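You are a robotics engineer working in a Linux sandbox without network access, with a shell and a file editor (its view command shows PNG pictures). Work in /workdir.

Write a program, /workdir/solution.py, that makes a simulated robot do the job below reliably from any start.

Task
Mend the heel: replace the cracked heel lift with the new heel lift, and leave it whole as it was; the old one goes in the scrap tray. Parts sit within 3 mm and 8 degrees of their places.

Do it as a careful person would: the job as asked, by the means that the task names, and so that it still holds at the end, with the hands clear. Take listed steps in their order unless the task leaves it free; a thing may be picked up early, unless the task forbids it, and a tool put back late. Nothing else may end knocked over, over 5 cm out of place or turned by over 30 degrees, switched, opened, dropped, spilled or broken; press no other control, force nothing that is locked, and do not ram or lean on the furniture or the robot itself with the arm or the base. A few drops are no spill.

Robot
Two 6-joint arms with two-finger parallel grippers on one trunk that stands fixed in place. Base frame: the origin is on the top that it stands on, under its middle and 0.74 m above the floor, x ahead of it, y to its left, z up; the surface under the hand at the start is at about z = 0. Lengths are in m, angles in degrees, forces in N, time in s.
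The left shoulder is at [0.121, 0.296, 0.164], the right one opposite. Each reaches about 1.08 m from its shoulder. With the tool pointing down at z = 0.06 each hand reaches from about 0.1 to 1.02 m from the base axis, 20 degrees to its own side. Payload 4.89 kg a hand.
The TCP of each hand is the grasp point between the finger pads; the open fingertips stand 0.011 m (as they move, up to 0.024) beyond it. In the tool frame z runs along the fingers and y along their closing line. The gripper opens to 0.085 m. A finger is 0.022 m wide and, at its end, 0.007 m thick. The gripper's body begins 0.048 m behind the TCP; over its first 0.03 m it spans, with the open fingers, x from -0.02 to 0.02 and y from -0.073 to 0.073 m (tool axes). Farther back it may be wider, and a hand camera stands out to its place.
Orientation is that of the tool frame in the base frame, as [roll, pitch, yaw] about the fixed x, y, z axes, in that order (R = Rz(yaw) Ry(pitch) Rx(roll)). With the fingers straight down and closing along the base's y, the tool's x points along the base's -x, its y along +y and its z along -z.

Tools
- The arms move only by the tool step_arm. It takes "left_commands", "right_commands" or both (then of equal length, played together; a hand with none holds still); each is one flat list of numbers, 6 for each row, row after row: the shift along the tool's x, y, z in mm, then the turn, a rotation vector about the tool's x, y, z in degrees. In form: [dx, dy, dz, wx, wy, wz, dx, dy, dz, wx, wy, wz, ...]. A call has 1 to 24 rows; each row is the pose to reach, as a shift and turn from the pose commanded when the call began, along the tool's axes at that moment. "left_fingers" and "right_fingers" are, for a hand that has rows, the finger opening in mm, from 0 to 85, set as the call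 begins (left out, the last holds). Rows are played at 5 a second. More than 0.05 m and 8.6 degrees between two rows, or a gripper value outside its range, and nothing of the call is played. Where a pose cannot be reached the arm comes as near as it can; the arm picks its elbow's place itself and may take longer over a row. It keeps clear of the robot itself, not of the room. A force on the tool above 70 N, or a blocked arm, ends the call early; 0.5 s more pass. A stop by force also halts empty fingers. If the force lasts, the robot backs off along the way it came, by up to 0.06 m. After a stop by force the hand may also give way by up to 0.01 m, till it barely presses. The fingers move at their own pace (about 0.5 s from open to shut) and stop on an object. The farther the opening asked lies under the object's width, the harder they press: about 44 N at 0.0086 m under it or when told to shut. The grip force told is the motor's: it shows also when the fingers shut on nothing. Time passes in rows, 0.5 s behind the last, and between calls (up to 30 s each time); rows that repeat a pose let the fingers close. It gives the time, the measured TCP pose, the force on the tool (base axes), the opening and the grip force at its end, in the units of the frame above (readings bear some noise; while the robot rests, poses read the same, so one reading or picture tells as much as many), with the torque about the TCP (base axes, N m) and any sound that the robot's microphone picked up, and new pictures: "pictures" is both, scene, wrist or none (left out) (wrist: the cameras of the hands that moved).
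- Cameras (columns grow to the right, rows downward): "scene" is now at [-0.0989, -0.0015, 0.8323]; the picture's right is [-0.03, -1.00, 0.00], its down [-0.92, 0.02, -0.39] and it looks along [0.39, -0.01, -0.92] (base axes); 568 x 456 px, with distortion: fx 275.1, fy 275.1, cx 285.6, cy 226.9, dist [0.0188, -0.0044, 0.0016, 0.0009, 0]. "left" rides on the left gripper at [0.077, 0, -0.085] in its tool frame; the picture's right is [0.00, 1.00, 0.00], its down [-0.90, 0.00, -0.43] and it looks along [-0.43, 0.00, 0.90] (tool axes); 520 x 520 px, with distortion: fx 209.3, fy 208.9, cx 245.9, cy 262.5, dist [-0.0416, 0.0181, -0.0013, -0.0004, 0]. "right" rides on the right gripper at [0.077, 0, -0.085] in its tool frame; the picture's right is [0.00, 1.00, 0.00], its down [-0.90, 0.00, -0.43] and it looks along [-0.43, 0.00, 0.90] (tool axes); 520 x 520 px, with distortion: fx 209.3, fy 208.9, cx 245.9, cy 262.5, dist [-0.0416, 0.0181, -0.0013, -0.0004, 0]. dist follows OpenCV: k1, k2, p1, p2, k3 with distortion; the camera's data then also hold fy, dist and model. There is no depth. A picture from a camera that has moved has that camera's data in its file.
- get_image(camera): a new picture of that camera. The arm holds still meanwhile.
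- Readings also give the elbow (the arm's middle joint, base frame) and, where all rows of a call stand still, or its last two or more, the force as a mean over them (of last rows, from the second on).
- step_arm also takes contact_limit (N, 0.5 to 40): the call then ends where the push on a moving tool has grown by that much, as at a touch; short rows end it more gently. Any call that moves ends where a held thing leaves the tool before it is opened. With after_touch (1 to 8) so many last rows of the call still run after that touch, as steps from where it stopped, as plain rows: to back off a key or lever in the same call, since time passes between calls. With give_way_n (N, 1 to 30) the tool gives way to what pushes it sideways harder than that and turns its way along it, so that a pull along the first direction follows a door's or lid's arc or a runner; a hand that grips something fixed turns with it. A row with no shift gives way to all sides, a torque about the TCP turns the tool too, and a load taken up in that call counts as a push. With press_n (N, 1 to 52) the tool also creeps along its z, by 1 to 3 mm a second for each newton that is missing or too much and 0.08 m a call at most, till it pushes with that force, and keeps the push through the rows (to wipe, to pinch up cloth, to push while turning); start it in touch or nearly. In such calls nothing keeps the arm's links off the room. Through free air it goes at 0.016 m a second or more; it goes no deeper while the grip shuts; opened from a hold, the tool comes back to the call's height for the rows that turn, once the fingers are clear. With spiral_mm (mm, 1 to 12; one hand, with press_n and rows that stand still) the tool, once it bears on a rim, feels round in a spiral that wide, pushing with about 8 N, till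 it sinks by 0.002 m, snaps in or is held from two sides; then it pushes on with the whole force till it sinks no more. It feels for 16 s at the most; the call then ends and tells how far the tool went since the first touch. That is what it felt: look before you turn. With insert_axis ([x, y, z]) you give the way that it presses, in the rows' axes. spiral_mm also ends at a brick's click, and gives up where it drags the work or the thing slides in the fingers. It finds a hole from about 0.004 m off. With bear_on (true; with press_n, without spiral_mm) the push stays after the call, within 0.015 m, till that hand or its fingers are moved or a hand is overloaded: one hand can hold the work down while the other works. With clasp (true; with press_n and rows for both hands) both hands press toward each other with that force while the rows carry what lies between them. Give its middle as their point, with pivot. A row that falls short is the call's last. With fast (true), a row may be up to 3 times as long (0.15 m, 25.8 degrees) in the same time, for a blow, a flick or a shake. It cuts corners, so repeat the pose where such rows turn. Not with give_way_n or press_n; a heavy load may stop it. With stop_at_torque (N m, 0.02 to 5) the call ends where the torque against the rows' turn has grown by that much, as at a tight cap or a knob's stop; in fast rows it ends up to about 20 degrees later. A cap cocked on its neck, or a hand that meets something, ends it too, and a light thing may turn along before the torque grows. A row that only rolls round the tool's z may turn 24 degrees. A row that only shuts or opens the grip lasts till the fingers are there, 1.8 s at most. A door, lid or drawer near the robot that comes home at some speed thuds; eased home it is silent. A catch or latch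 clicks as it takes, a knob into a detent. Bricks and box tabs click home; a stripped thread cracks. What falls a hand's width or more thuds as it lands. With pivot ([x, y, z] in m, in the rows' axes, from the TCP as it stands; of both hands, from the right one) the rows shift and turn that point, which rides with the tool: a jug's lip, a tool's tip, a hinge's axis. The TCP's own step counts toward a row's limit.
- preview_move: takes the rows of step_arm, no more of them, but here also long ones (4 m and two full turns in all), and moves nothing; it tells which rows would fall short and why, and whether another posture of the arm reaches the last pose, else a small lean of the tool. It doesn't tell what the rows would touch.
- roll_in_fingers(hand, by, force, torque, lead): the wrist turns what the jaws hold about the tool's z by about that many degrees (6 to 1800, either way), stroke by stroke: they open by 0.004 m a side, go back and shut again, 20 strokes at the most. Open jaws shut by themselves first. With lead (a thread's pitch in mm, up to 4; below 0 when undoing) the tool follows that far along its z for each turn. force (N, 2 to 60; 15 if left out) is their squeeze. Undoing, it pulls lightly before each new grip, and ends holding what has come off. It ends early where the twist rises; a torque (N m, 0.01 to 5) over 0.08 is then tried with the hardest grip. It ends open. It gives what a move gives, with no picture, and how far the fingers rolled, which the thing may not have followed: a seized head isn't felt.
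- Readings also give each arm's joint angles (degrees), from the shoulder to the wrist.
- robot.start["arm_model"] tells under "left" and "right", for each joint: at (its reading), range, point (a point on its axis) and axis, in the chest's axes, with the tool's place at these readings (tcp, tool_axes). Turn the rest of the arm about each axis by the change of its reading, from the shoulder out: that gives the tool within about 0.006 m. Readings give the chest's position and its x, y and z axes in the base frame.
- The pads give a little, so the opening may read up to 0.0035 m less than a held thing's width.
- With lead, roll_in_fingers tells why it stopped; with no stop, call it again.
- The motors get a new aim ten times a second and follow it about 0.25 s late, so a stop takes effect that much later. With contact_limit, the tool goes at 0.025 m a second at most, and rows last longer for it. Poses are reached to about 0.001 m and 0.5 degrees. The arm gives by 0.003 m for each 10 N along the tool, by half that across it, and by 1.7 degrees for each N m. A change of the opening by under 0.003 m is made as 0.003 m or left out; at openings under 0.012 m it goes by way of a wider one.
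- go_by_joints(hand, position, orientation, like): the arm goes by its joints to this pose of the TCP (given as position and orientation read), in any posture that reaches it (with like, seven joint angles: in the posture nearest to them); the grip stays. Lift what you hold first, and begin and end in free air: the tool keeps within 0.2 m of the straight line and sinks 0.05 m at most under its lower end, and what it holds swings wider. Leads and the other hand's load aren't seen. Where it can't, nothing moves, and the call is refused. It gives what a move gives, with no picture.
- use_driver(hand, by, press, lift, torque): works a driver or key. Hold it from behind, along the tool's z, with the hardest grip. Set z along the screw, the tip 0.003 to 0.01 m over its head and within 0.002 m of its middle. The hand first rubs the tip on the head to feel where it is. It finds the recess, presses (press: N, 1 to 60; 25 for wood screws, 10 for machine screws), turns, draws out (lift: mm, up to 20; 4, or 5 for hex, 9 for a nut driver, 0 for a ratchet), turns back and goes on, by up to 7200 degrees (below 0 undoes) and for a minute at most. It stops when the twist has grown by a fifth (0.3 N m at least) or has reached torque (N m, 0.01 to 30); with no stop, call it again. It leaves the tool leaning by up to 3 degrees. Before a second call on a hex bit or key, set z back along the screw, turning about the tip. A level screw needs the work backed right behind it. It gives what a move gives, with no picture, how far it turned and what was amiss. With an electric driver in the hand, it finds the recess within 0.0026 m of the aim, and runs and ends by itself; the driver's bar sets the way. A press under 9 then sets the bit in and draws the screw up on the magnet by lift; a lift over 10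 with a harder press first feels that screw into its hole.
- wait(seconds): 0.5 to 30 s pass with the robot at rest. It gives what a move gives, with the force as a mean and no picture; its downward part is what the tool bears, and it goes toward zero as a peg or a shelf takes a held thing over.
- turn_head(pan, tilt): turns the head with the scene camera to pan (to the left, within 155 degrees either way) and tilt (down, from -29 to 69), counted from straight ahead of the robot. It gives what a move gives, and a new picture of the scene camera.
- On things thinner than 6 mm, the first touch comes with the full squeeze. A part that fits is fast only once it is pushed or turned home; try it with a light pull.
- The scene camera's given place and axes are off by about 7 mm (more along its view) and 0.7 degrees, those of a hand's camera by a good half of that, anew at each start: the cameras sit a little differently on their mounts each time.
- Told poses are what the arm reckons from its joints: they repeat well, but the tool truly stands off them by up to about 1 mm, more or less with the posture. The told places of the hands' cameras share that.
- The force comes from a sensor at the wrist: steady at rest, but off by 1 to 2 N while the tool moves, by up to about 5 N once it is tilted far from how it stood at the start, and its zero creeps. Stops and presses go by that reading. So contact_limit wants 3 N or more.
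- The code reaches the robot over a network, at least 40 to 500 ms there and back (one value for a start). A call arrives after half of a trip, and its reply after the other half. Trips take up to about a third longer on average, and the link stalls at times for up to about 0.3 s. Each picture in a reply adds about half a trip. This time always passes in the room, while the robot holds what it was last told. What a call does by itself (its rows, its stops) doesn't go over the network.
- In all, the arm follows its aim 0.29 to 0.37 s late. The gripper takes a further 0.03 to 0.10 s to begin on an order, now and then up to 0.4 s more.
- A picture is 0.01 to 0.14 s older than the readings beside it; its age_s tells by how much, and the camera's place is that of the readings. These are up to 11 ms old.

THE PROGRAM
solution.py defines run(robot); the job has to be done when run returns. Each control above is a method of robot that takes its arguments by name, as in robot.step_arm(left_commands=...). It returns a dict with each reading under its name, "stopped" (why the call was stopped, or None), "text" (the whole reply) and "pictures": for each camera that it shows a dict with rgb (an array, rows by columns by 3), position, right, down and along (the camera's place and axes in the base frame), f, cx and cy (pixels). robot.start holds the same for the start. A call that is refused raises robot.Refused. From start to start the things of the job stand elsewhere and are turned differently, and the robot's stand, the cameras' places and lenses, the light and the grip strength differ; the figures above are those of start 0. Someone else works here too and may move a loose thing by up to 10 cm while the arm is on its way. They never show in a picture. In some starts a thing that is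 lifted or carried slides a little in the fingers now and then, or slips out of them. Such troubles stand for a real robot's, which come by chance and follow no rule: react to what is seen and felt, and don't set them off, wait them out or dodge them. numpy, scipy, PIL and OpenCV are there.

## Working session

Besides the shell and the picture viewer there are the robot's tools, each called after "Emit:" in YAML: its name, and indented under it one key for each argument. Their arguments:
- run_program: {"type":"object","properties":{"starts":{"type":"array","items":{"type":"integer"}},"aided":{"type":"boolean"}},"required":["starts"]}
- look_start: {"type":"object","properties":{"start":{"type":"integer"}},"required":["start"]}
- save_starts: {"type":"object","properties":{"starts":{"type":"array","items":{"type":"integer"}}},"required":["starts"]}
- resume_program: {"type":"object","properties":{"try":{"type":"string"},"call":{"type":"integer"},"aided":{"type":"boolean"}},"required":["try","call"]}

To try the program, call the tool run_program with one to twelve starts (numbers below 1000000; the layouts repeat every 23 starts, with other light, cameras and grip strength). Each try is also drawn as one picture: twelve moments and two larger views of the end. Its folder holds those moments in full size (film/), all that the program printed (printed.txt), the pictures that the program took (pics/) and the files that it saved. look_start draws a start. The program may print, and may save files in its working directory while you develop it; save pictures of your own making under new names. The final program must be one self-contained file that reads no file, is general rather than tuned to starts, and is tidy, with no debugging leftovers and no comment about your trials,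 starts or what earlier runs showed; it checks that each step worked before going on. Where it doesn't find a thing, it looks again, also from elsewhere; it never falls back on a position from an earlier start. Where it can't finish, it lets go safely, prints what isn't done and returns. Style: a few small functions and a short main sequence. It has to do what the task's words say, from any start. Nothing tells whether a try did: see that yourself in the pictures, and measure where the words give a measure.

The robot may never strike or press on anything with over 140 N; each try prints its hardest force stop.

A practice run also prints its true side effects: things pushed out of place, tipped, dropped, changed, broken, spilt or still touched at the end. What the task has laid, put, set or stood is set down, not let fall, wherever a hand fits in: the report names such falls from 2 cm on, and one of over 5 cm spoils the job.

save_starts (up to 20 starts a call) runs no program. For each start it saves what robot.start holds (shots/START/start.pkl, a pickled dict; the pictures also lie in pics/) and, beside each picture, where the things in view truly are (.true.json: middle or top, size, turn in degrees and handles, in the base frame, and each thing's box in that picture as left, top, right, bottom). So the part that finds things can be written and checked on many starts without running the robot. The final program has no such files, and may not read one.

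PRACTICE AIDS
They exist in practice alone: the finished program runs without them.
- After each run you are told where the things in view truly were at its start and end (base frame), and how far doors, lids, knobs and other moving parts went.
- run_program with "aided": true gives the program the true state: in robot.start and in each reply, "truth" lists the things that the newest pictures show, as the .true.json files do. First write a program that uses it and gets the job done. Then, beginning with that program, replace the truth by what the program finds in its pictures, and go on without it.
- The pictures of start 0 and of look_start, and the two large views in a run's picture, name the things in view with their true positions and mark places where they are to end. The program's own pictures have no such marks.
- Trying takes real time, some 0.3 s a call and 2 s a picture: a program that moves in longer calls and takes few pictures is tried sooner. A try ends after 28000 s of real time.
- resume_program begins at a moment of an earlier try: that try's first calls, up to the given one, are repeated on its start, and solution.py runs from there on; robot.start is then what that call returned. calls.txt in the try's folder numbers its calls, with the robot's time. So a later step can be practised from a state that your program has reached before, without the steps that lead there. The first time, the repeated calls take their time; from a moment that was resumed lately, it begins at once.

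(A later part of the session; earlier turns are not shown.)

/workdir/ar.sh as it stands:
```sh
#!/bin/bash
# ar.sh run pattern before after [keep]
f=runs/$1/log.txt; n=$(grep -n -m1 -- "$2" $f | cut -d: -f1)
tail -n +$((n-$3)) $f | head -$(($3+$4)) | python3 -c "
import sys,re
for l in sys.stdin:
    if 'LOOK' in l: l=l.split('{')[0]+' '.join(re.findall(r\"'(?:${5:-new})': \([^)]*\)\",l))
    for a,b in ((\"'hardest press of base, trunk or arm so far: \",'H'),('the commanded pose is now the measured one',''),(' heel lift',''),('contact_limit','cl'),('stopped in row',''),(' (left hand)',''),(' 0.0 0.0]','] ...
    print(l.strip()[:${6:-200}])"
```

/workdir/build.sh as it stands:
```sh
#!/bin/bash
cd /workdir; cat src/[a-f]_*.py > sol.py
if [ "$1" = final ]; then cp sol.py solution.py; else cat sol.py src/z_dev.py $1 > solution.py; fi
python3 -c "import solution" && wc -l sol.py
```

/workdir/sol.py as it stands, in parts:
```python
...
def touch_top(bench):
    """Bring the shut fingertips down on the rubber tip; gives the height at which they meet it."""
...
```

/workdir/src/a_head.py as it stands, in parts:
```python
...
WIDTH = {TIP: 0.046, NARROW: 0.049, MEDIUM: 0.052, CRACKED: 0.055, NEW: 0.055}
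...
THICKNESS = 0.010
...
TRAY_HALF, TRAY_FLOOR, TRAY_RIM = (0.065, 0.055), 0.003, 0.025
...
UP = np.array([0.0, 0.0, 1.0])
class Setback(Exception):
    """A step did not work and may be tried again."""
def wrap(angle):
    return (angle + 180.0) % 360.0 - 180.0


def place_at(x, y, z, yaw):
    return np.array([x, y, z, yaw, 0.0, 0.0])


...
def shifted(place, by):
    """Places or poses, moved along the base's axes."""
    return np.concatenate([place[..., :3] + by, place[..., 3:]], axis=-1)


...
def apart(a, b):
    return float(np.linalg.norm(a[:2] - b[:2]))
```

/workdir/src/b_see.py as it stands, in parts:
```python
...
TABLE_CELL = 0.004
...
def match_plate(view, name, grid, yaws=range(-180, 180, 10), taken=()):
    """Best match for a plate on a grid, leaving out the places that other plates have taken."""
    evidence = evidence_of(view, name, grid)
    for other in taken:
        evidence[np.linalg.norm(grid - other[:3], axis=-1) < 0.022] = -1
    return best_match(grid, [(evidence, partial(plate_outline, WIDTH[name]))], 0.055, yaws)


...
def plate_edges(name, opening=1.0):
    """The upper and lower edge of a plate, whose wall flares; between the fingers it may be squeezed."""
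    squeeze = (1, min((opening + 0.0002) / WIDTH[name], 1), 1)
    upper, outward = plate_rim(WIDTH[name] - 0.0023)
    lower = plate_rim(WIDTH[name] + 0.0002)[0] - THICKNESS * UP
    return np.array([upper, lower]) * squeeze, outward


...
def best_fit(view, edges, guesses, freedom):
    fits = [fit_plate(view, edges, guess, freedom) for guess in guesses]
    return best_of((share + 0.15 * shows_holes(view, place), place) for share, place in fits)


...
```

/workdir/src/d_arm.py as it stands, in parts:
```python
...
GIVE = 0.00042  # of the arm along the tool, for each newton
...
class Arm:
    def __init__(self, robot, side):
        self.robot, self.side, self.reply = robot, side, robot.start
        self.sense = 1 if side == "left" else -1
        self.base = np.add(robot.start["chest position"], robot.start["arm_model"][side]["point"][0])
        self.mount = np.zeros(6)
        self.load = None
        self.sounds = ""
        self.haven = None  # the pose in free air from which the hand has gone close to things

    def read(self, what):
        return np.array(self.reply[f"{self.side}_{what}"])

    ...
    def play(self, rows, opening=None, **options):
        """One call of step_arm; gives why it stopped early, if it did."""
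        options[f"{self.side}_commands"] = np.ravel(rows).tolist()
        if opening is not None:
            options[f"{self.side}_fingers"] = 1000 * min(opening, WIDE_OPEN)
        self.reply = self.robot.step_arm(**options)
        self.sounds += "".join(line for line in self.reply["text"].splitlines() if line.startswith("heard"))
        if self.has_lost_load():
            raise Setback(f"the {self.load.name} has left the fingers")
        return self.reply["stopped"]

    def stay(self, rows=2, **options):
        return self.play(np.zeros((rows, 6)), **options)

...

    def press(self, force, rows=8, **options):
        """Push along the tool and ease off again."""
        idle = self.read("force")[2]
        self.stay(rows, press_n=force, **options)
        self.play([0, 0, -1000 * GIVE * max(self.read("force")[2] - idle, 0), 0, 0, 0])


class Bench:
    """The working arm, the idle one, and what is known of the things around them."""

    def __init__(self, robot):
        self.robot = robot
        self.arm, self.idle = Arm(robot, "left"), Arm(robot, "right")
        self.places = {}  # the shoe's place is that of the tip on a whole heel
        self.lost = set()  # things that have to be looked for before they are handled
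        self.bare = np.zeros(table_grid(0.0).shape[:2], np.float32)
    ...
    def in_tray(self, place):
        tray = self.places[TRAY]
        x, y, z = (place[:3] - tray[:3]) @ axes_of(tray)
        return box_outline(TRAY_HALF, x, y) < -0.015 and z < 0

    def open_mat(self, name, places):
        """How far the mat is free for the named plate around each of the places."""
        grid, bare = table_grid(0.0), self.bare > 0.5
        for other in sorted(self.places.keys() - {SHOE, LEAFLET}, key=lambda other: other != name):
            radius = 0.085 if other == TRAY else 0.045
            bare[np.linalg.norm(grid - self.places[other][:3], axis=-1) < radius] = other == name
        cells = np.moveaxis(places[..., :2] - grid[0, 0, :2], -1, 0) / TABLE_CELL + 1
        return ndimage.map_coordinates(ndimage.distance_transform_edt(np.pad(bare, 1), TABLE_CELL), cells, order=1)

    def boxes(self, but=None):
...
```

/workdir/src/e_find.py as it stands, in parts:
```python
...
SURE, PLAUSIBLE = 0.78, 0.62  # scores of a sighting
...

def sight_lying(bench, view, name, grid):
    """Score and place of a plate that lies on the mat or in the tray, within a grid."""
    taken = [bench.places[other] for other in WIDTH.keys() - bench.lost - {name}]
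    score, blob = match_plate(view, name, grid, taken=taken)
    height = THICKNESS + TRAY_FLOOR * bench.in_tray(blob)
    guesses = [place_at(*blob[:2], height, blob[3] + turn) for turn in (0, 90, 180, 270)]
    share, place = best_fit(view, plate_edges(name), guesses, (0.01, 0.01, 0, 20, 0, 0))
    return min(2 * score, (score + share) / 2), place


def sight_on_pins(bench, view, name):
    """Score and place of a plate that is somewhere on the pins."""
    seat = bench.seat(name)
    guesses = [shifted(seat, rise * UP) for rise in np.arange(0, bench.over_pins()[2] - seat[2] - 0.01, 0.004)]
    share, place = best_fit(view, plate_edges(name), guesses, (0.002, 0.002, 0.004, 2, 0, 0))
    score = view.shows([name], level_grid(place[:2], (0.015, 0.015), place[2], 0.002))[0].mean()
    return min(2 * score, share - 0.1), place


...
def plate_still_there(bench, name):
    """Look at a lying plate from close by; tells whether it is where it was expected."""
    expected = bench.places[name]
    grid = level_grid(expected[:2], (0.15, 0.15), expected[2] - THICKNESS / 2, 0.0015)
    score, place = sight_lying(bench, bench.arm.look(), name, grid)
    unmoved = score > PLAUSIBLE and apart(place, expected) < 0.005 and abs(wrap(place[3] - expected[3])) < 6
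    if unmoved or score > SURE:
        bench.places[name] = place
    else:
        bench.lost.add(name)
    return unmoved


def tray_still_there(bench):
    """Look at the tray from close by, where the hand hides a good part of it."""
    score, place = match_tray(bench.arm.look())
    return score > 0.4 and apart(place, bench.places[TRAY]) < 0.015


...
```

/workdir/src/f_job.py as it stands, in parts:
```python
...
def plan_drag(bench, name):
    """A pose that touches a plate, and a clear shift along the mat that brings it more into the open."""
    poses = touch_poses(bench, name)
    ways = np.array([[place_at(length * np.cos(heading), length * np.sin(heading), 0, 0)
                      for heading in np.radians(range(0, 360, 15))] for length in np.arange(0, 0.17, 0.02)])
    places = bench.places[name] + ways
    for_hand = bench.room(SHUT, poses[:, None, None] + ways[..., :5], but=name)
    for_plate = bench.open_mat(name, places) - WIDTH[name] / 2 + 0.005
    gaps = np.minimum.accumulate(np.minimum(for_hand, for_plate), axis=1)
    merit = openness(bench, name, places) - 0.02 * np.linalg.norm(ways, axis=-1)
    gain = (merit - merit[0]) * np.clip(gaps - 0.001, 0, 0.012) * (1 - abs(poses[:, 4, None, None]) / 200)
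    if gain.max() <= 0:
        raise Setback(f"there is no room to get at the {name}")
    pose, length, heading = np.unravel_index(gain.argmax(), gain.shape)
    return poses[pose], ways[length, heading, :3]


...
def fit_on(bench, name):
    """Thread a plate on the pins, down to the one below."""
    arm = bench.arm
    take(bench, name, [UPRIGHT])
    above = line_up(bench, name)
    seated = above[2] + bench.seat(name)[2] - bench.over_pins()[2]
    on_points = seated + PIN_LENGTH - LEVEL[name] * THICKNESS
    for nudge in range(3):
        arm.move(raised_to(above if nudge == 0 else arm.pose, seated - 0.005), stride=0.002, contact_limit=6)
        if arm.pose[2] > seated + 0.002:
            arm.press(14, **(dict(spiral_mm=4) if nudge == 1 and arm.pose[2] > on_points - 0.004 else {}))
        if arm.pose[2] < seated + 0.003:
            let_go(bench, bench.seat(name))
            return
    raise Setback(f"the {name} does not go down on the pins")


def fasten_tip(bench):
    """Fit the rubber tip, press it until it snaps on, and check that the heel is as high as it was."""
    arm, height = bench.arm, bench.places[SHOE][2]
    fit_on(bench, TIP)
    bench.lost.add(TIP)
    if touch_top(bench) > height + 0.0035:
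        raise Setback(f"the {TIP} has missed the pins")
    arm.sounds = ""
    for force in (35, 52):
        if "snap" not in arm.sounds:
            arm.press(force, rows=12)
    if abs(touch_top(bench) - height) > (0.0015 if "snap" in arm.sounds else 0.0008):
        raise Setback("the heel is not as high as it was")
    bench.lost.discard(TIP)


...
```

```bash
cd /workdir && for f in runs/0*/log.txt; do if grep -q "left the tool" $f; then echo "== $f"; grep -B3 -A2 "left the tool" $f | sed "s/'hardest press[^']*'//" | cut -c1-170 | head -12; fi; done; ls runs | tail -40 | tr '\n' ' '
```

```text
== runs/013_start0/log.txt
   #101 l t=190.9 [101.9 -200.3 22.2 -187.0 0.3] F [0.1, 0.4, 0.1] o 0.0715 {'contact_limit': 8} 
   #102 l t=192.6 [101.8 -200.3 22.5 -187.0 0.3] F [0.3, 0.3, 0.9] o 0.0547  
   #103 l t=194.3 [101.0 -199.9 65.9 -187.0 -0.2] F [0.2, 0.4, 0.1] o 0.0547  ['IN [-3. -1. 18.] y-0 t1']
   #104 l t=196.9 [147.4 -82.6 194.7 -122.0 -0.3] F [0.9, 0.2, 0.5] o 0.0415  ['IN [ 39.  -9. 189.] y-6 t2', 'heard: thud', 'stopped in row 10 (left hand): the held thing
fit the new heel lift: the new heel lift has left the fingers
   #105 l t=202.4 [117.5 -158.9 111.6 -164.0 -0.2] F [0.4, 0.6, -0.1] o 0.0415 {'contact_limit': 25} 
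--
   #123 l t=239.6 [101.9 -197.5 22.5 -126.6 0.4] F [0.4, 0.2, 0.3] o 0.0708 {'contact_limit': 8} 
   #124 l t=241.3 [101.9 -197.5 22.8 -126.6 0.4] F [0.4, 0.1, 1.3] o 0.0547  
   #125 l t=243.0 [100.9 -197.0 66.3 -126.6 -0.4] F [0.3, -0.1, -0.5] o 0.0547  ['IN [-3. -0. 18.] y-0 t1']
   #126 l t=244.8 [126.0 -136.7 133.1 -100.3 -0.1] F [-0.2, 0.0, -0.1] o 0.0408  ['IN [-33.  -5. 128.] y-12 t0', 'stopped in row 5 (left hand): the held thing left the to
fit the new heel lift: the new heel lift has left the fingers
== runs/013_start1/log.txt
   #175 l t=365.6 [180.6 209.6 201.7 89.4 0.3] F [0.3, -0.4, 1.3] o 0.0151 {'contact_limit': 4} ['stopped in row 15 (left hand): TOUCH']
   touch_top  -> 0.1772 
   #176 l t=369.0 [181.6 209.0 199.4 89.4 0.1] F [-0.9, 2.3, 35.2] o 0.0158 {'press_n': 35} ['heard: snap']
   #177 l t=370.3 [180.3 209.9 200.4 89.4 0.3] F [-0.8, 0.1, 3.0] o 0.0151  ['stopped in row 1 (left hand): the held thing left the tool; the commanded pose is now the me
   #178 l t=371.6 [180.3 209.9 224.9 89.4 -0.2] F [-0.3, -0.2, -0.3] o 0.0151  
   #179 l t=373.0 [180.3 209.8 224.8 89.4 -0.2] F [0.0, -0.2, -0.1] o 0.0151  
== runs/014_start12/log.txt
   #186 l t=336.2 [280.4 159.9 201.2 90.1 -0.1] F [0.7, 0.4, 1.5] o 0.0148 {'contact_limit': 4} ['stopped in row 15 (left hand): TOUCH']
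   touch_top  -> 0.1767 
   #187 l t=339.3 [280.6 160.0 199.7 90.0 -0.1] F [-7.0, 4.8, 35.7] o 0.0163 {'press_n': 35} ['heard: snap']
   #188 l t=340.3 [280.4 160.1 201.0 90.1 -0.2] F [0.8, 0.3, 0.9] o 0.0148  ['stopped in row 1 (left hand): the held thing left the tool; the commanded pose is now the me
   #189 l t=341.2 [280.6 160.0 225.1 90.1 -0.1] F [0.3, 0.4, -0.3] o 0.0148  
   #190 l t=342.3 [280.7 160.0 224.9 90.1 -0.1] F [0.7, 0.0, 0.1] o 0.0148  
== runs/014_start3/log.txt
   #165 l t=350.8 [230.3 110.3 201.0 89.5 0.4] F [-0.6, -0.5, 0.7] o 0.0155 {'contact_limit': 4} ['stopped in row 13 (left hand): TOUCH']
   touch_top  -> 0.1765 
   #166 l t=354.3 [231.8 110.2 199.0 89.5 0.1] F [-2.4, 7.1, 35.3] o 0.016 {'press_n': 35} ['heard: snap']
   #167 l t=355.7 [230.7 110.8 199.9 89.5 0.3] F [-0.5, 0.0, 0.5] o 0.0147  ['stopped in row 1 (left hand): the held thing left the tool; the commanded pose is now the me
   #168 l t=357.0 [230.2 109.8 224.5 90.0 -0.2] F [0.1, -0.2, -1.0] o 0.0147  
   #169 l t=358.5 [230.1 109.8 224.3 90.0 -0.2] F [-0.2, -0.2, -0.6] o 0.0147  
== runs/014_start4/log.txt
clear the hand: the cracked heel lift is not borne where it should be
   #116 l t=213.5 [403.1 -374.2 66.1 -170.2 0.3] F [0.4, 0.0, -0.4] o 0.0547 {'contact_limit': 25} ['IN [-3. -1. 23.] y0 t6']
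   free_place G(0,0) -> [525.0 -350.0 10.0 -350.2 0.0 0.0] 
   #117 l t=215.1 [509.6 -353.0 65.9 -170.3 -0.6] F [0.7, -0.3, 0.3] o 0.0417  ['IN [-63.   2.  62.] y2 t0', 'stopped in row 4 (left hand): the held thing left the tool; 
clear the hand: the cracked heel lift has left the fingers
   #118 l t=220.2 [402.6 -374.6 65.9 -170.3 0.0] F [0.8, -0.2, 0.0] o 0.0417 {'contact_limit': 25} 
== runs/014_start5/log.txt
   #166 l t=314.3 [280.6 208.7 201.0 89.8 -0.2] F [0.3, -0.4, 1.7] o 0.0156 {'contact_limit': 4} ['stopped in row 15 (left hand): TOUCH']
   touch_top  -> 0.1765 
   #167 l t=317.5 [281.1 208.8 199.3 89.8 0.1] F [-7.0, -0.9, 35.2] o 0.0165 {'press_n': 35} ['heard: snap']
   #168 l t=318.7 [280.4 209.4 200.5 89.8 -0.1] F [0.1, -0.6, 0.0] o 0.0152  ['stopped in row 1 (left hand): the held thing left the tool; the commanded pose is now the m
   #169 l t=319.7 [280.3 209.5 224.3 89.8 -0.1] F [0.2, 0.1, -0.6] o 0.0152  
   #170 l t=321.0 [280.4 209.5 224.2 89.8 -0.1] F [0.2, -0.5, -0.8] o 0.0152  
== runs/015_start13/log.txt
   #153 l t=291.1 [280.3 160.2 200.5 90.1 0.1] F [0.2, -0.2, 0.3] o 0.0155 {'contact_limit': 4} ['stopped in row 15 (left hand): TOUCH']
   touch_top  -> 0.176 
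   #154 l t=294.2 [281.4 159.8 198.9 90.0 0.0] F [-4.6, 4.2, 34.1] o 0.0158 {'press_n': 35} ['heard: snap']
   #155 l t=295.4 [280.2 159.7 199.6 90.0 -0.0] F [-0.2, 0.0, -0.4] o 0.0151  ['stopped in row 1 (left hand): the held thing left the tool; the commanded pose is now the 
   #156 l t=296.4 [280.3 160.0 224.3 90.0 0.1] F [0.2, 0.0, -1.2] o 0.0151  
   #157 l t=297.5 [280.4 159.9 224.2 90.0 0.1] F [0.7, -0.2, -1.4] o 0.0151  
== runs/015_start16/log.txt
   #152 l t=263.6 [231.3 210.9 201.0 89.9 -0.2] F [-0.5, 0.3, 1.0] o 0.0156 {'contact_limit': 4} ['stopped in row 13 (left hand): TOUCH']
   touch_top  -> 0.1765 
   #153 l t=266.7 [231.6 211.1 199.5 89.8 -0.3] F [-6.5, 7.3, 35.8] o 0.0156 {'press_n': 35} ['heard: snap']
   #154 l t=267.7 [230.9 210.3 201.4 89.9 -0.2] F [-0.3, -0.1, -0.4] o 0.0144  ['stopped in row 1 (left hand): the held thing left the tool; the commanded pose is now the
   #155 l t=268.7 [230.4 210.5 224.8 89.9 -0.1] F [-0.5, -0.1, -0.6] o 0.0144  
   #156 l t=269.8 [230.4 210.6 224.7 89.9 -0.1] F [-0.6, -0.3, -0.7] o 0.0144  
== runs/015_start21/log.txt
   #153 l t=273.0 [280.4 159.4 201.0 89.6 0.1] F [1.6, -0.3, 0.6] o 0.0148 {'contact_limit': 4} ['stopped in row 15 (left hand): TOUCH']
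   touch_top  -> 0.1765 
   #154 l t=276.1 [280.7 159.7 199.6 89.6 -0.0] F [-6.0, 4.4, 34.3] o 0.016 {'press_n': 35} ['heard: snap']
   #155 l t=277.2 [280.4 159.7 200.5 89.6 -0.1] F [0.9, -0.1, -0.3] o 0.0148  ['stopped in row 1 (left hand): the held thing left the tool; the commanded pose is now the 
   #156 l t=278.2 [279.8 159.3 225.2 89.6 -0.1] F [1.4, 0.2, -0.7] o 0.0148  
   #157 l t=279.4 [279.9 159.3 225.1 89.6 -0.1] F [0.9, -0.2, -0.7] o 0.0148  
== runs/015_start4/log.txt
   #121 l t=221.1 [73.3 147.5 23.4 30.2 -0.1] F [0.6, 0.0, 0.6] o 0.0517  
   #122 l t=222.8 [72.8 147.8 66.7 30.2 -0.1] F [0.2, 0.0, -0.3] o 0.0517  ['IN [-2. -0. 19.] y-0 t0']
   #123 l t=224.6 [73.5 147.8 239.9 30.2 0.0] F [0.5, 0.1, -0.5] o 0.0517  ['IN [-3. -0. 19.] y-0 t0']
   #124 l t=226.7 [194.1 192.6 223.0 76.3 0.1] F [0.5, -0.7, -0.3] o 0.0384  ['IN [ -7.  38. 214.] y34 t10', 'stopped in row 8 (left hand): the held thing left the tool; 
fit the medium heel lift: the medium heel lift has left the fingers
   #125 l t=228.9 [125.9 151.1 239.9 31.2 0.1] F [0.8, -0.2, -0.3] o 0.0384  
== runs/015_start8/log.txt
   #167 l t=336.5 [280.6 160.7 200.7 90.0 0.2] F [-0.9, 0.3, 1.1] o 0.0147 {'contact_limit': 4} ['stopped in row 15 (left hand): TOUCH']
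   touch_top  -> 0.1762 
   #168 l t=339.8 [280.5 160.9 199.4 90.0 -0.0] F [-5.6, 6.7, 34.6] o 0.0156 {'press_n': 35} ['heard: snap']
   #169 l t=341.2 [280.2 160.8 200.3 90.0 0.2] F [-0.2, 0.9, 0.1] o 0.0147  ['stopped in row 1 (left hand): the held thing left the tool; the commanded pose is now the me
   #170 l t=342.4 [279.9 161.0 225.5 90.0 0.2] F [-0.2, 0.5, 0.2] o 0.0147  
   #171 l t=343.7 [279.9 161.0 225.3 90.0 0.2] F [-0.4, 0.2, -0.2] o 0.0147  
== runs/015_start9/log.txt
   #174 l t=302.1 [280.1 160.0 200.7 89.7 0.0] F [0.1, -0.6, 0.9] o 0.0152 {'contact_limit': 4} ['stopped in row 14 (left hand): TOUCH']
   touch_top  -> 0.1762 
   #175 l t=305.2 [281.5 159.8 198.6 89.7 0.0] F [-4.2, 2.9, 36.6] o 0.0156 {'press_n': 35} ['heard: snap']
   #176 l t=306.2 [279.3 160.3 199.7 89.7 -0.1] F [0.0, -0.8, -0.4] o 0.0141  ['stopped in row 1 (left hand): the held thing left the tool; the commanded pose is now the 
   #177 l t=307.2 [278.4 160.2 224.1 90.1 -0.1] F [0.2, -0.4, -0.2] o 0.0141  
   #178 l t=308.3 [278.4 160.2 223.9 90.2 -0.1] F [-0.1, -0.5, -0.1] o 0.0141  
003_start4 004_start4 005_start4 006_start22 007_start4 008_start17 009_start17 010_start0 010_start1 010_start2 010_start3 010_start6 010_start7 011_start7 012_start7 013_start0 013_start1 013_start3 013_start6 014_start10 014_start11 014_start12 014_start3 014_start4 014_start5 015_start11 015_start13 015_start14 015_start16 015_start21 015_start4 015_start8 015_start9 
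```

```bash
cd /workdir && python3 - <<'E'
p='src/e_find.py'; s=open(p).read()
old=s[s.index('def sight_lying'):s.index('def sight_on_pins')]
new='''def sight_lying(bench, view, name, grid):
    """Score and place of a plate within a grid; it lies on the mat or in the tray, flat or propped up."""
    taken = [bench.places[other] for other in WIDTH.keys() - bench.lost - {name}]
    score, blob = match_plate(view, name, grid, taken=taken)
    height = THICKNESS + TRAY_FLOOR * bench.in_tray(blob)
    guesses = np.array([place_at(*blob[:2], height, blob[3] + turn) for turn in (0, 90, 180, 270)])
    share, place = best_fit(view, plate_edges(name), guesses, (0.01, 0.01, 0, 20, 0, 0))
    if share < 0.75 and score > 0.4:
        raised = np.vstack([shifted(guesses, rise * UP) for rise in (0.004, 0.008, 0.012)])
        propped = best_fit(view, plate_edges(name), raised, (0.01, 0.01, 0.004, 20, 8, 8))
        share, place = propped if propped[0] > share + 0.15 else (share, place)
    return min(2 * score, (score + share) / 2), place


'''
s=s.replace(old,new)
old=s[s.index('    unmoved = score > PLAUSIBLE'):s.index('def tray_still_there')]
new='''    if score < (PLAUSIBLE if apart(place, expected) < 0.015 else SURE):
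        bench.lost.add(name)
        return False
    bench.places[name] = place
    return apart(place, expected) < 0.005 and abs(wrap(place[3] - expected[3])) < 6


'''
s=s.replace(old,new)
open(p,'w').write(s)

p='src/d_arm.py'; s=open(p).read()
s=s.replace('''        """How far the mat is free for the named plate around each of the places."""''','''        """How far the mat is free for the named plate around each of the places; below 0 where it is not."""''')
s=s.replace('''        cells = np.moveaxis(places[..., :2] - grid[0, 0, :2], -1, 0) / TABLE_CELL + 1
        return ndimage.map_coordinates(ndimage.distance_transform_edt(np.pad(bare, 1), TABLE_CELL), cells, order=1)
''','''        bare = np.pad(bare, 1)
        free = ndimage.distance_transform_edt(bare, TABLE_CELL) - ndimage.distance_transform_edt(~bare, TABLE_CELL)
        cells = np.moveaxis(places[..., :2] - grid[0, 0, :2], -1, 0) / TABLE_CELL + 1
        return ndimage.map_coordinates(free, cells, order=1)
''')
open(p,'w').write(s)

p='src/f_job.py'; s=open(p).read()
s=s.replace('''    for_plate = bench.open_mat(name, places) - WIDTH[name] / 2 + 0.005
''','''    free = bench.open_mat(name, places)
    for_plate = free - np.minimum(WIDTH[name] / 2, free[0]) + 0.005
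''')
open(p,'w').write(s)
E
./build.sh; grep -n "^1[45][0-9]" runs/015_start4/calls.txt | head -20 | cut -c1-120
```

```text
1187 sol.py
140:140 250.9 s step_arm
141:141 251.1 s get_image
142:142 254.0 s step_arm
143:143 255.8 s step_arm
144:144 255.9 s get_image
145:145 258.1 s step_arm
146:146 258.3 s get_image
147:147 261.3 s step_arm
148:148 263.1 s step_arm
149:149 263.2 s get_image
150:150 265.3 s step_arm
151:151 265.5 s get_image
152:152 268.6 s step_arm
153:153 270.5 s step_arm
154:154 270.7 s get_image
155:155 272.8 s step_arm
156:156 272.9 s get_image
157:157 276.0 s step_arm
158:158 277.8 s step_arm
159:159 278.0 s get_image
```

Emit:
run_program:
  starts: [4,15,18,19,20,2,7,17,22]
  aided: true

```text
start 4: the program ran to its end; ended at 308 s after 174 calls; force stops 1, the hardest at 70 N; side effects: none; picture: runs/016_start4/film.png
truly, at the start (base frame, m): new heel lift middle [0.191, -0.023, 0.005], turned -105.0 degrees; medium heel lift middle [0.23, 0.21, 0.15], turned -90.0 degrees; narrow heel lift middle [0.23, 0.21, 0.16], turned -90.0 degrees; rubber heel tip middle [0.23, 0.21, 0.17], turned -90.0 degrees; cracked heel lift middle [0.23, 0.21, 0.14], turned -90.0 degrees; heel scrap top [0.206, -0.188, 0.004], turned -95.0 degrees; leaflet middle [0.574, 0.31, 0.133], turned -86.0 degrees
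truly, at the end (base frame, m): new heel lift middle [0.23, 0.21, 0.14], turned -90.0 degrees; medium heel lift middle [0.23, 0.209, 0.15], turned -90.0 degrees; narrow heel lift middle [0.23, 0.209, 0.16], turned -90.0 degrees; rubber heel tip middle [0.23, 0.21, 0.17], turned -90.0 degrees; cracked heel lift middle [0.202, -0.187, 0.009], turned -139.0 degrees; heel scrap top [0.206, -0.188, 0.004], turned -95.0 degrees; leaflet middle [0.574, 0.31, 0.133], turned -86.0 degrees
The heel is mended.

start 15: the program ran to its end; ended at 318 s after 172 calls; force stops 0; side effects: none; picture: runs/016_start15/film.png
truly, at the start (base frame, m): new heel lift middle [0.155, -0.063, 0.005], turned -91.0 degrees; medium heel lift middle [0.28, 0.16, 0.15], turned -90.0 degrees; narrow heel lift middle [0.28, 0.16, 0.16], turned -90.0 degrees; rubber heel tip middle [0.28, 0.16, 0.17], turned -90.0 degrees; cracked heel lift middle [0.28, 0.16, 0.14], turned -90.0 degrees; heel scrap top [0.317, -0.123, 0.004], turned 144.0 degrees; leaflet middle [0.588, 0.085, 0.133], turned -100.0 degrees
truly, at the end (base frame, m): new heel lift middle [0.28, 0.16, 0.14], turned -90.0 degrees; medium heel lift middle [0.28, 0.159, 0.15], turned -90.0 degrees; narrow heel lift middle [0.28, 0.159, 0.16], turned -91.0 degrees; rubber heel tip middle [0.28, 0.16, 0.17], turned -90.0 degrees; cracked heel lift middle [0.317, -0.125, 0.009], turned -124.0 degrees; heel scrap top [0.317, -0.123, 0.004], turned 144.0 degrees; leaflet middle [0.588, 0.085, 0.133], turned -100.0 degrees
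fit the medium heel lift: the medium heel lift has left the fingers
The heel is mended.

start 18: the program ran to its end; ended at 340 s after 163 calls; force stops 0; side effects: none; picture: runs/016_start18/film.png
truly, at the start (base frame, m): new heel lift middle [0.121, -0.151, 0.005], turned 41.0 degrees; medium heel lift middle [0.23, 0.21, 0.15], turned -90.0 degrees; narrow heel lift middle [0.23, 0.21, 0.16], turned -90.0 degrees; rubber heel tip middle [0.23, 0.21, 0.17], turned -90.0 degrees; cracked heel lift middle [0.23, 0.21, 0.14], turned -90.0 degrees; heel scrap top [0.343, -0.132, 0.004], turned -62.0 degrees; leaflet middle [0.57, 0.094, 0.133], turned -93.0 degrees; rolled belt middle [0.63, 0.67, 0.017], turned 53.0 degrees; polish tin lid middle [0.63, -0.28, 0.019], turned -90.0 degrees; scrap tray middle [0.343, -0.132, 0.013], turned -62.0 degrees; polish tin middle [0.63, -0.28, 0.011], turned -90.0 degrees
truly, at the end (base frame, m): new heel lift middle [0.23, 0.21, 0.14], turned -91.0 degrees; medium heel lift middle [0.23, 0.209, 0.15], turned -90.0 degrees; narrow heel lift middle [0.23, 0.21, 0.16], turned -90.0 degrees; rubber heel tip middle [0.23, 0.21, 0.17], turned -90.0 degrees; cracked heel lift middle [0.343, -0.132, 0.009], turned -105.0 degrees; heel scrap top [0.343, -0.132, 0.004], turned -62.0 degrees; leaflet middle [0.57, 0.094, 0.133], turned -93.0 degrees
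The heel is mended.

start 19: the program ran to its end; ended at 309 s after 174 calls; force stops 0; side effects: none; picture: runs/016_start19/film.png
truly, at the start (base frame, m): new heel lift middle [0.158, -0.106, 0.005], turned 150.0 degrees; medium heel lift middle [0.23, 0.21, 0.15], turned -90.0 degrees; narrow heel lift middle [0.23, 0.21, 0.16], turned -90.0 degrees; rubber heel tip middle [0.23, 0.21, 0.17], turned -90.0 degrees; cracked heel lift middle [0.23, 0.21, 0.14], turned -90.0 degrees; heel scrap top [0.332, -0.128, 0.004], turned -67.0 degrees; leaflet middle [0.461, 0.213, 0.133], turned -78.0 degrees; scrap tray middle [0.332, -0.128, 0.013], turned -67.0 degrees
truly, at the end (base frame, m): new heel lift middle [0.23, 0.21, 0.14], turned -90.0 degrees; medium heel lift middle [0.23, 0.209, 0.15], turned -90.0 degrees; narrow heel lift middle [0.23, 0.209, 0.16], turned -91.0 degrees; rubber heel tip middle [0.23, 0.21, 0.17], turned -90.0 degrees; cracked heel lift middle [0.33, -0.127, 0.009], turned -110.0 degrees; heel scrap top [0.332, -0.127, 0.004], turned -67.0 degrees; leaflet middle [0.461, 0.213, 0.133], turned -78.0 degrees; scrap tray middle [0.332, -0.127, 0.013], turned -67.0 degrees
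The heel is mended.

start 20: the program ran to its end; ended at 284 s after 164 calls; force stops 0; side effects: none; picture: runs/016_start20/film.png
truly, at the start (base frame, m): new heel lift middle [0.148, -0.182, 0.005], turned -104.0 degrees; medium heel lift middle [0.28, 0.11, 0.15], turned -90.0 degrees; narrow heel lift middle [0.28, 0.11, 0.16], turned -90.0 degrees; rubber heel tip middle [0.28, 0.11, 0.17], turned -90.0 degrees; cracked heel lift middle [0.28, 0.11, 0.14], turned -90.0 degrees; heel scrap top [0.348, -0.174, 0.004], turned -85.0 degrees; leaflet middle [0.58, 0.041, 0.133], turned -79.0 degrees; scrap tray middle [0.348, -0.174, 0.013], turned -85.0 degrees; polish tin lid middle [0.68, -0.38, 0.019], turned -90.0 degrees
truly, at the end (base frame, m): new heel lift middle [0.28, 0.11, 0.14], turned -90.0 degrees; medium heel lift middle [0.28, 0.11, 0.15], turned -91.0 degrees; narrow heel lift middle [0.28, 0.11, 0.16], turned -91.0 degrees; rubber heel tip middle [0.28, 0.11, 0.17], turned -90.0 degrees; cracked heel lift middle [0.346, -0.176, 0.009], turned -130.0 degrees; heel scrap top [0.348, -0.174, 0.004], turned -85.0 degrees; leaflet middle [0.58, 0.041, 0.133], turned -79.0 degrees
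The heel is mended.

start 2: the program ran to its end; ended at 381 s after 179 calls; force stops 0; side effects: none; picture: runs/016_start2/film.png
truly, at the start (base frame, m): new heel lift middle [0.25, -0.068, 0.005], turned 70.0 degrees; medium heel lift middle [0.23, 0.21, 0.15], turned -90.0 degrees; narrow heel lift middle [0.23, 0.21, 0.16], turned -90.0 degrees; rubber heel tip middle [0.23, 0.21, 0.17], turned -90.0 degrees; cracked heel lift middle [0.23, 0.21, 0.14], turned -90.0 degrees; heel scrap top [0.225, -0.212, 0.004], turned 55.0 degrees; leaflet middle [0.442, 0.263, 0.133], turned -104.0 degrees; rolled belt middle [0.63, 0.67, 0.017], turned 53.0 degrees
truly, at the end (base frame, m): new heel lift middle [0.23, 0.21, 0.14], turned -90.0 degrees; medium heel lift middle [0.23, 0.21, 0.15], turned -91.0 degrees; narrow heel lift middle [0.23, 0.21, 0.16], turned -90.0 degrees; rubber heel tip middle [0.23, 0.21, 0.17], turned -90.0 degrees; cracked heel lift middle [0.223, -0.212, 0.009], turned -80.0 degrees; heel scrap top [0.225, -0.212, 0.004], turned 55.0 degrees; leaflet middle [0.442, 0.263, 0.133], turned -104.0 degrees
The heel is mended.

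start 7: the program ran to its end; ended at 306 s after 162 calls; force stops 0; side effects: none; picture: runs/016_start7/film.png
truly, at the start (base frame, m): new heel lift middle [0.161, -0.228, 0.005], turned -162.0 degrees; medium heel lift middle [0.23, 0.16, 0.15], turned -90.0 degrees; narrow heel lift middle [0.23, 0.16, 0.16], turned -90.0 degrees; rubber heel tip middle [0.23, 0.16, 0.17], turned -90.0 degrees; cracked heel lift middle [0.23, 0.16, 0.14], turned -90.0 degrees; heel scrap top [0.268, -0.1, 0.004], turned -75.0 degrees; leaflet middle [0.554, 0.126, 0.133], turned -105.0 degrees; scrap tray middle [0.268, -0.1, 0.013], turned -75.0 degrees
truly, at the end (base frame, m): new heel lift middle [0.23, 0.159, 0.14], turned -90.0 degrees; medium heel lift middle [0.23, 0.16, 0.15], turned -90.0 degrees; narrow heel lift middle [0.23, 0.159, 0.16], turned -90.0 degrees; rubber heel tip middle [0.23, 0.16, 0.17], turned -90.0 degrees; cracked heel lift middle [0.275, -0.117, 0.009], turned 60.0 degrees; heel scrap top [0.268, -0.1, 0.004], turned -75.0 degrees; leaflet middle [0.554, 0.126, 0.133], turned -105.0 degrees; scrap tray middle [0.268, -0.1, 0.013], turned -75.0 degrees
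The heel is mended.

start 17: the program ran to its end; ended at 301 s after 162 calls; force stops 0; side effects: none; picture: runs/016_start17/film.png
truly, at the start (base frame, m): new heel lift middle [0.227, -0.112, 0.005], turned 31.0 degrees; medium heel lift middle [0.28, 0.21, 0.15], turned -90.0 degrees; narrow heel lift middle [0.28, 0.21, 0.16], turned -90.0 degrees; rubber heel tip middle [0.28, 0.21, 0.17], turned -90.0 degrees; cracked heel lift middle [0.28, 0.21, 0.14], turned -90.0 degrees; heel scrap top [0.454, -0.152, 0.004], turned -112.0 degrees; leaflet middle [0.491, 0.233, 0.133], turned -77.0 degrees; scrap tray middle [0.454, -0.152, 0.013], turned -112.0 degrees
truly, at the end (base frame, m): new heel lift middle [0.28, 0.209, 0.14], turned -91.0 degrees; medium heel lift middle [0.28, 0.209, 0.15], turned -90.0 degrees; narrow heel lift middle [0.28, 0.21, 0.16], turned -90.0 degrees; rubber heel tip middle [0.28, 0.21, 0.17], turned -90.0 degrees; cracked heel lift middle [0.45, -0.152, 0.009], turned -65.0 degrees; heel scrap top [0.454, -0.152, 0.004], turned -112.0 degrees; leaflet middle [0.491, 0.233, 0.133], turned -77.0 degrees
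The heel is mended.

start 22: the program ran to its end; ended at 317 s after 174 calls; force stops 0; side effects: none; picture: runs/016_start22/film.png
truly, at the start (base frame, m): new heel lift middle [0.176, -0.021, 0.005], turned 12.0 degrees; medium heel lift middle [0.33, 0.11, 0.15], turned -90.0 degrees; narrow heel lift middle [0.33, 0.11, 0.16], turned -90.0 degrees; rubber heel tip middle [0.33, 0.11, 0.17], turned -90.0 degrees; cracked heel lift middle [0.33, 0.11, 0.14], turned -90.0 degrees; heel scrap top [0.416, -0.187, 0.004], turned -93.0 degrees; leaflet middle [0.546, 0.238, 0.133], turned -107.0 degrees; scrap tray middle [0.416, -0.187, 0.013], turned -93.0 degrees; polish tin lid middle [0.73, -0.38, 0.019], turned -90.0 degrees; polish tin middle [0.73, -0.38, 0.011], turned -90.0 degrees
truly, at the end (base frame, m): new heel lift middle [0.33, 0.11, 0.14], turned -90.0 degrees; medium heel lift middle [0.33, 0.11, 0.15], turned -90.0 degrees; narrow heel lift middle [0.33, 0.11, 0.16], turned -90.0 degrees; rubber heel tip middle [0.33, 0.11, 0.17], turned -91.0 degrees; cracked heel lift middle [0.414, -0.188, 0.009], turned -139.0 degrees; heel scrap top [0.416, -0.187, 0.004], turned -93.0 degrees; leaflet middle [0.546, 0.238, 0.133], turned -107.0 degrees
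The heel is mended.
```

```bash
cd /workdir; grep -n "stopped in" runs/016_start4/log.txt | grep -v TOUCH | cut -c1-420; ./ar.sh 016_start4 "70" 0 0 >/dev/null; grep -n -B12 -A8 -m1 "force on the tool\|overload\|exceed" runs/016_start4/log.txt | sed "s/'hardest press of base, trunk or arm so far: /H/" | cut -c1-260; for f in runs/016*/log.txt; do echo $f $(grep -o "hardest press[^']*" $f | tail -1); done
```

```text
237:   #166 l t=293.8 [229.9 209.9 200.1 89.8 -0.1] F [0.2, 0.1, 4.2] o 0.0148 {'press_n': 35} ['heard: snap', 'stopped in row 5 (left hand): the force on the tool passed its limit at 70 N (the readings are from after the stop); the commanded pose is now the measured one']
225-   #157 l t=278.1 [230.5 206.3 207.5 89.8 0.0] F [0.5, -0.6, 0.7] o 0.0452 {'contact_limit': 8} ['IN [-4.  1. 18.] y0 t0']
226-   #158 LOOK 29 {'new': (230, 210, 140, -90.0, 0), 'med': (230, 209, 150, -90.0, 0), 'nar': (230, 209, 160, -90.0, 0), 'rub': (230, 210, 189, -90.0, 0), 'cra': (202, -187, 9, -139.0, 0), 'scr': (206, -188, 13, -95.0, 0)}
227-   sight_load [230.8 209.6 193.9 -90.1 0.0 0.0] -> [230.5 209.4 193.8 -90.1 -0.0 0.0] 
228-   line_up rubber heel tip -> [230.3 206.5 207.2 89.9 0.0] 
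229-   #159 l t=281.5 [230.5 206.3 190.0 89.8 0.0] F [0.7, 0.2, 1.2] o 0.0456 {'contact_limit': 6} ['IN [-4.  1. 18.] y0 t0', 'stopped in row 12 (left hand): TOUCH']
230-   #160 l t=283.1 [230.5 206.3 189.9 89.8 0.0] F [1.0, -0.2, 0.2] o 0.0556  
231-   #161 l t=284.5 [230.1 206.6 219.7 89.8 0.0] F [1.0, -0.1, 0.4] o 0.0556  
232-   #162 l t=285.4 [230.5 210.1 224.9 90.3 0.0] F [0.5, 0.0, 0.0] o 0.0556  
233-   #163 l t=287.0 [230.4 210.1 224.8 90.3 0.0] F [0.3, 0.2, 0.0] o 0.0156  
234-   #164 l t=288.4 [230.5 209.8 211.3 89.8 0.0] F [0.5, 0.3, 0.8] o 0.0156 {'contact_limit': 8} 
235-   #165 l t=292.1 [230.6 209.9 201.1 89.8 0.0] F [0.9, -0.1, 0.9] o 0.0156 {'contact_limit': 4} ['stopped in row 15 (left hand): TOUCH']
236-   touch_top  -> 0.1766 
237:   #166 l t=293.8 [229.9 209.9 200.1 89.8 -0.1] F [0.2, 0.1, 4.2] o 0.0148 {'press_n': 35} ['heard: snap', 'stopped in row 5 (left hand): the force on the tool passed its limit at 70 N (the readings are from after the stop); the commanded pose is now the m
238-   #167 l t=294.7 [229.8 209.8 200.9 89.8 -0.1] F [1.2, 0.0, 1.0] o 0.0148  
239-   #168 l t=295.7 [229.9 209.7 225.5 89.8 0.0] F [0.8, 0.4, -0.1] o 0.0148  
240-   #169 l t=296.9 [230.1 209.6 225.3 89.8 -0.0] F [0.5, 0.4, -0.1] o 0.0148  
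241-   #170 l t=298.3 [230.2 209.6 212.7 89.8 -0.0] F [0.2, 0.2, 0.6] o 0.0148 {'contact_limit': 8} 
242-   #171 l t=302.0 [230.5 209.6 200.0 89.8 -0.1] F [0.5, 0.3, 0.9] o 0.0148 {'contact_limit': 4} ['stopped in row 16 (left hand): TOUCH']
243-   touch_top  -> 0.1755 
244-STEP clear the hand
245-   #172 l t=304.0 [230.2 209.4 225.1 90.3 -0.0] F [1.0, -0.1, 0.3] o 0.0148 {'contact_limit': 25} 
runs/016_start15/log.txt
runs/016_start17/log.txt
runs/016_start18/log.txt
runs/016_start19/log.txt
runs/016_start2/log.txt
runs/016_start20/log.txt
runs/016_start22/log.txt
runs/016_start4/log.txt
runs/016_start7/log.txt
```

```bash
cd /workdir && python3 - <<'E'
p='src/d_arm.py'; s=open(p).read()
s=s.replace('''        self.sounds = ""
''','')
s=s.replace('''        self.sounds += "".join(line for line in self.reply["text"].splitlines() if line.startswith("heard"))
''','')
old=s[s.index('    def press('):s.index('class Bench')]
s=s.replace(old,'''    def press(self, forces, **options):
        """Push along the tool with rising force and ease off again; tells whether something snapped home."""
        idle = self.read("force")[2]
        for force in forces:
            stopped = self.stay(8, press_n=force, **options)
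            snapped = any("snap" in line for line in self.reply["text"].splitlines() if line.startswith("heard"))
            if stopped or snapped:
                break
        self.play([0, 0, -1000 * GIVE * max(self.read("force")[2] - idle, 0), 0, 0, 0])
        return snapped


''')
open(p,'w').write(s)
p='src/f_job.py'; s=open(p).read()
s=s.replace('arm.press(14, **','arm.press([14], **')
old=s[s.index('    arm.sounds = ""'):s.index('        raise Setback("the heel is not as high')]
s=s.replace(old,'''    snapped = arm.press([14, 22, 30, 38, 45, 52])
    if abs(touch_top(bench) - height) > (0.0015 if snapped else 0.0008):
''')
open(p,'w').write(s)
E
./build.sh
```

```text
1187 sol.py
```

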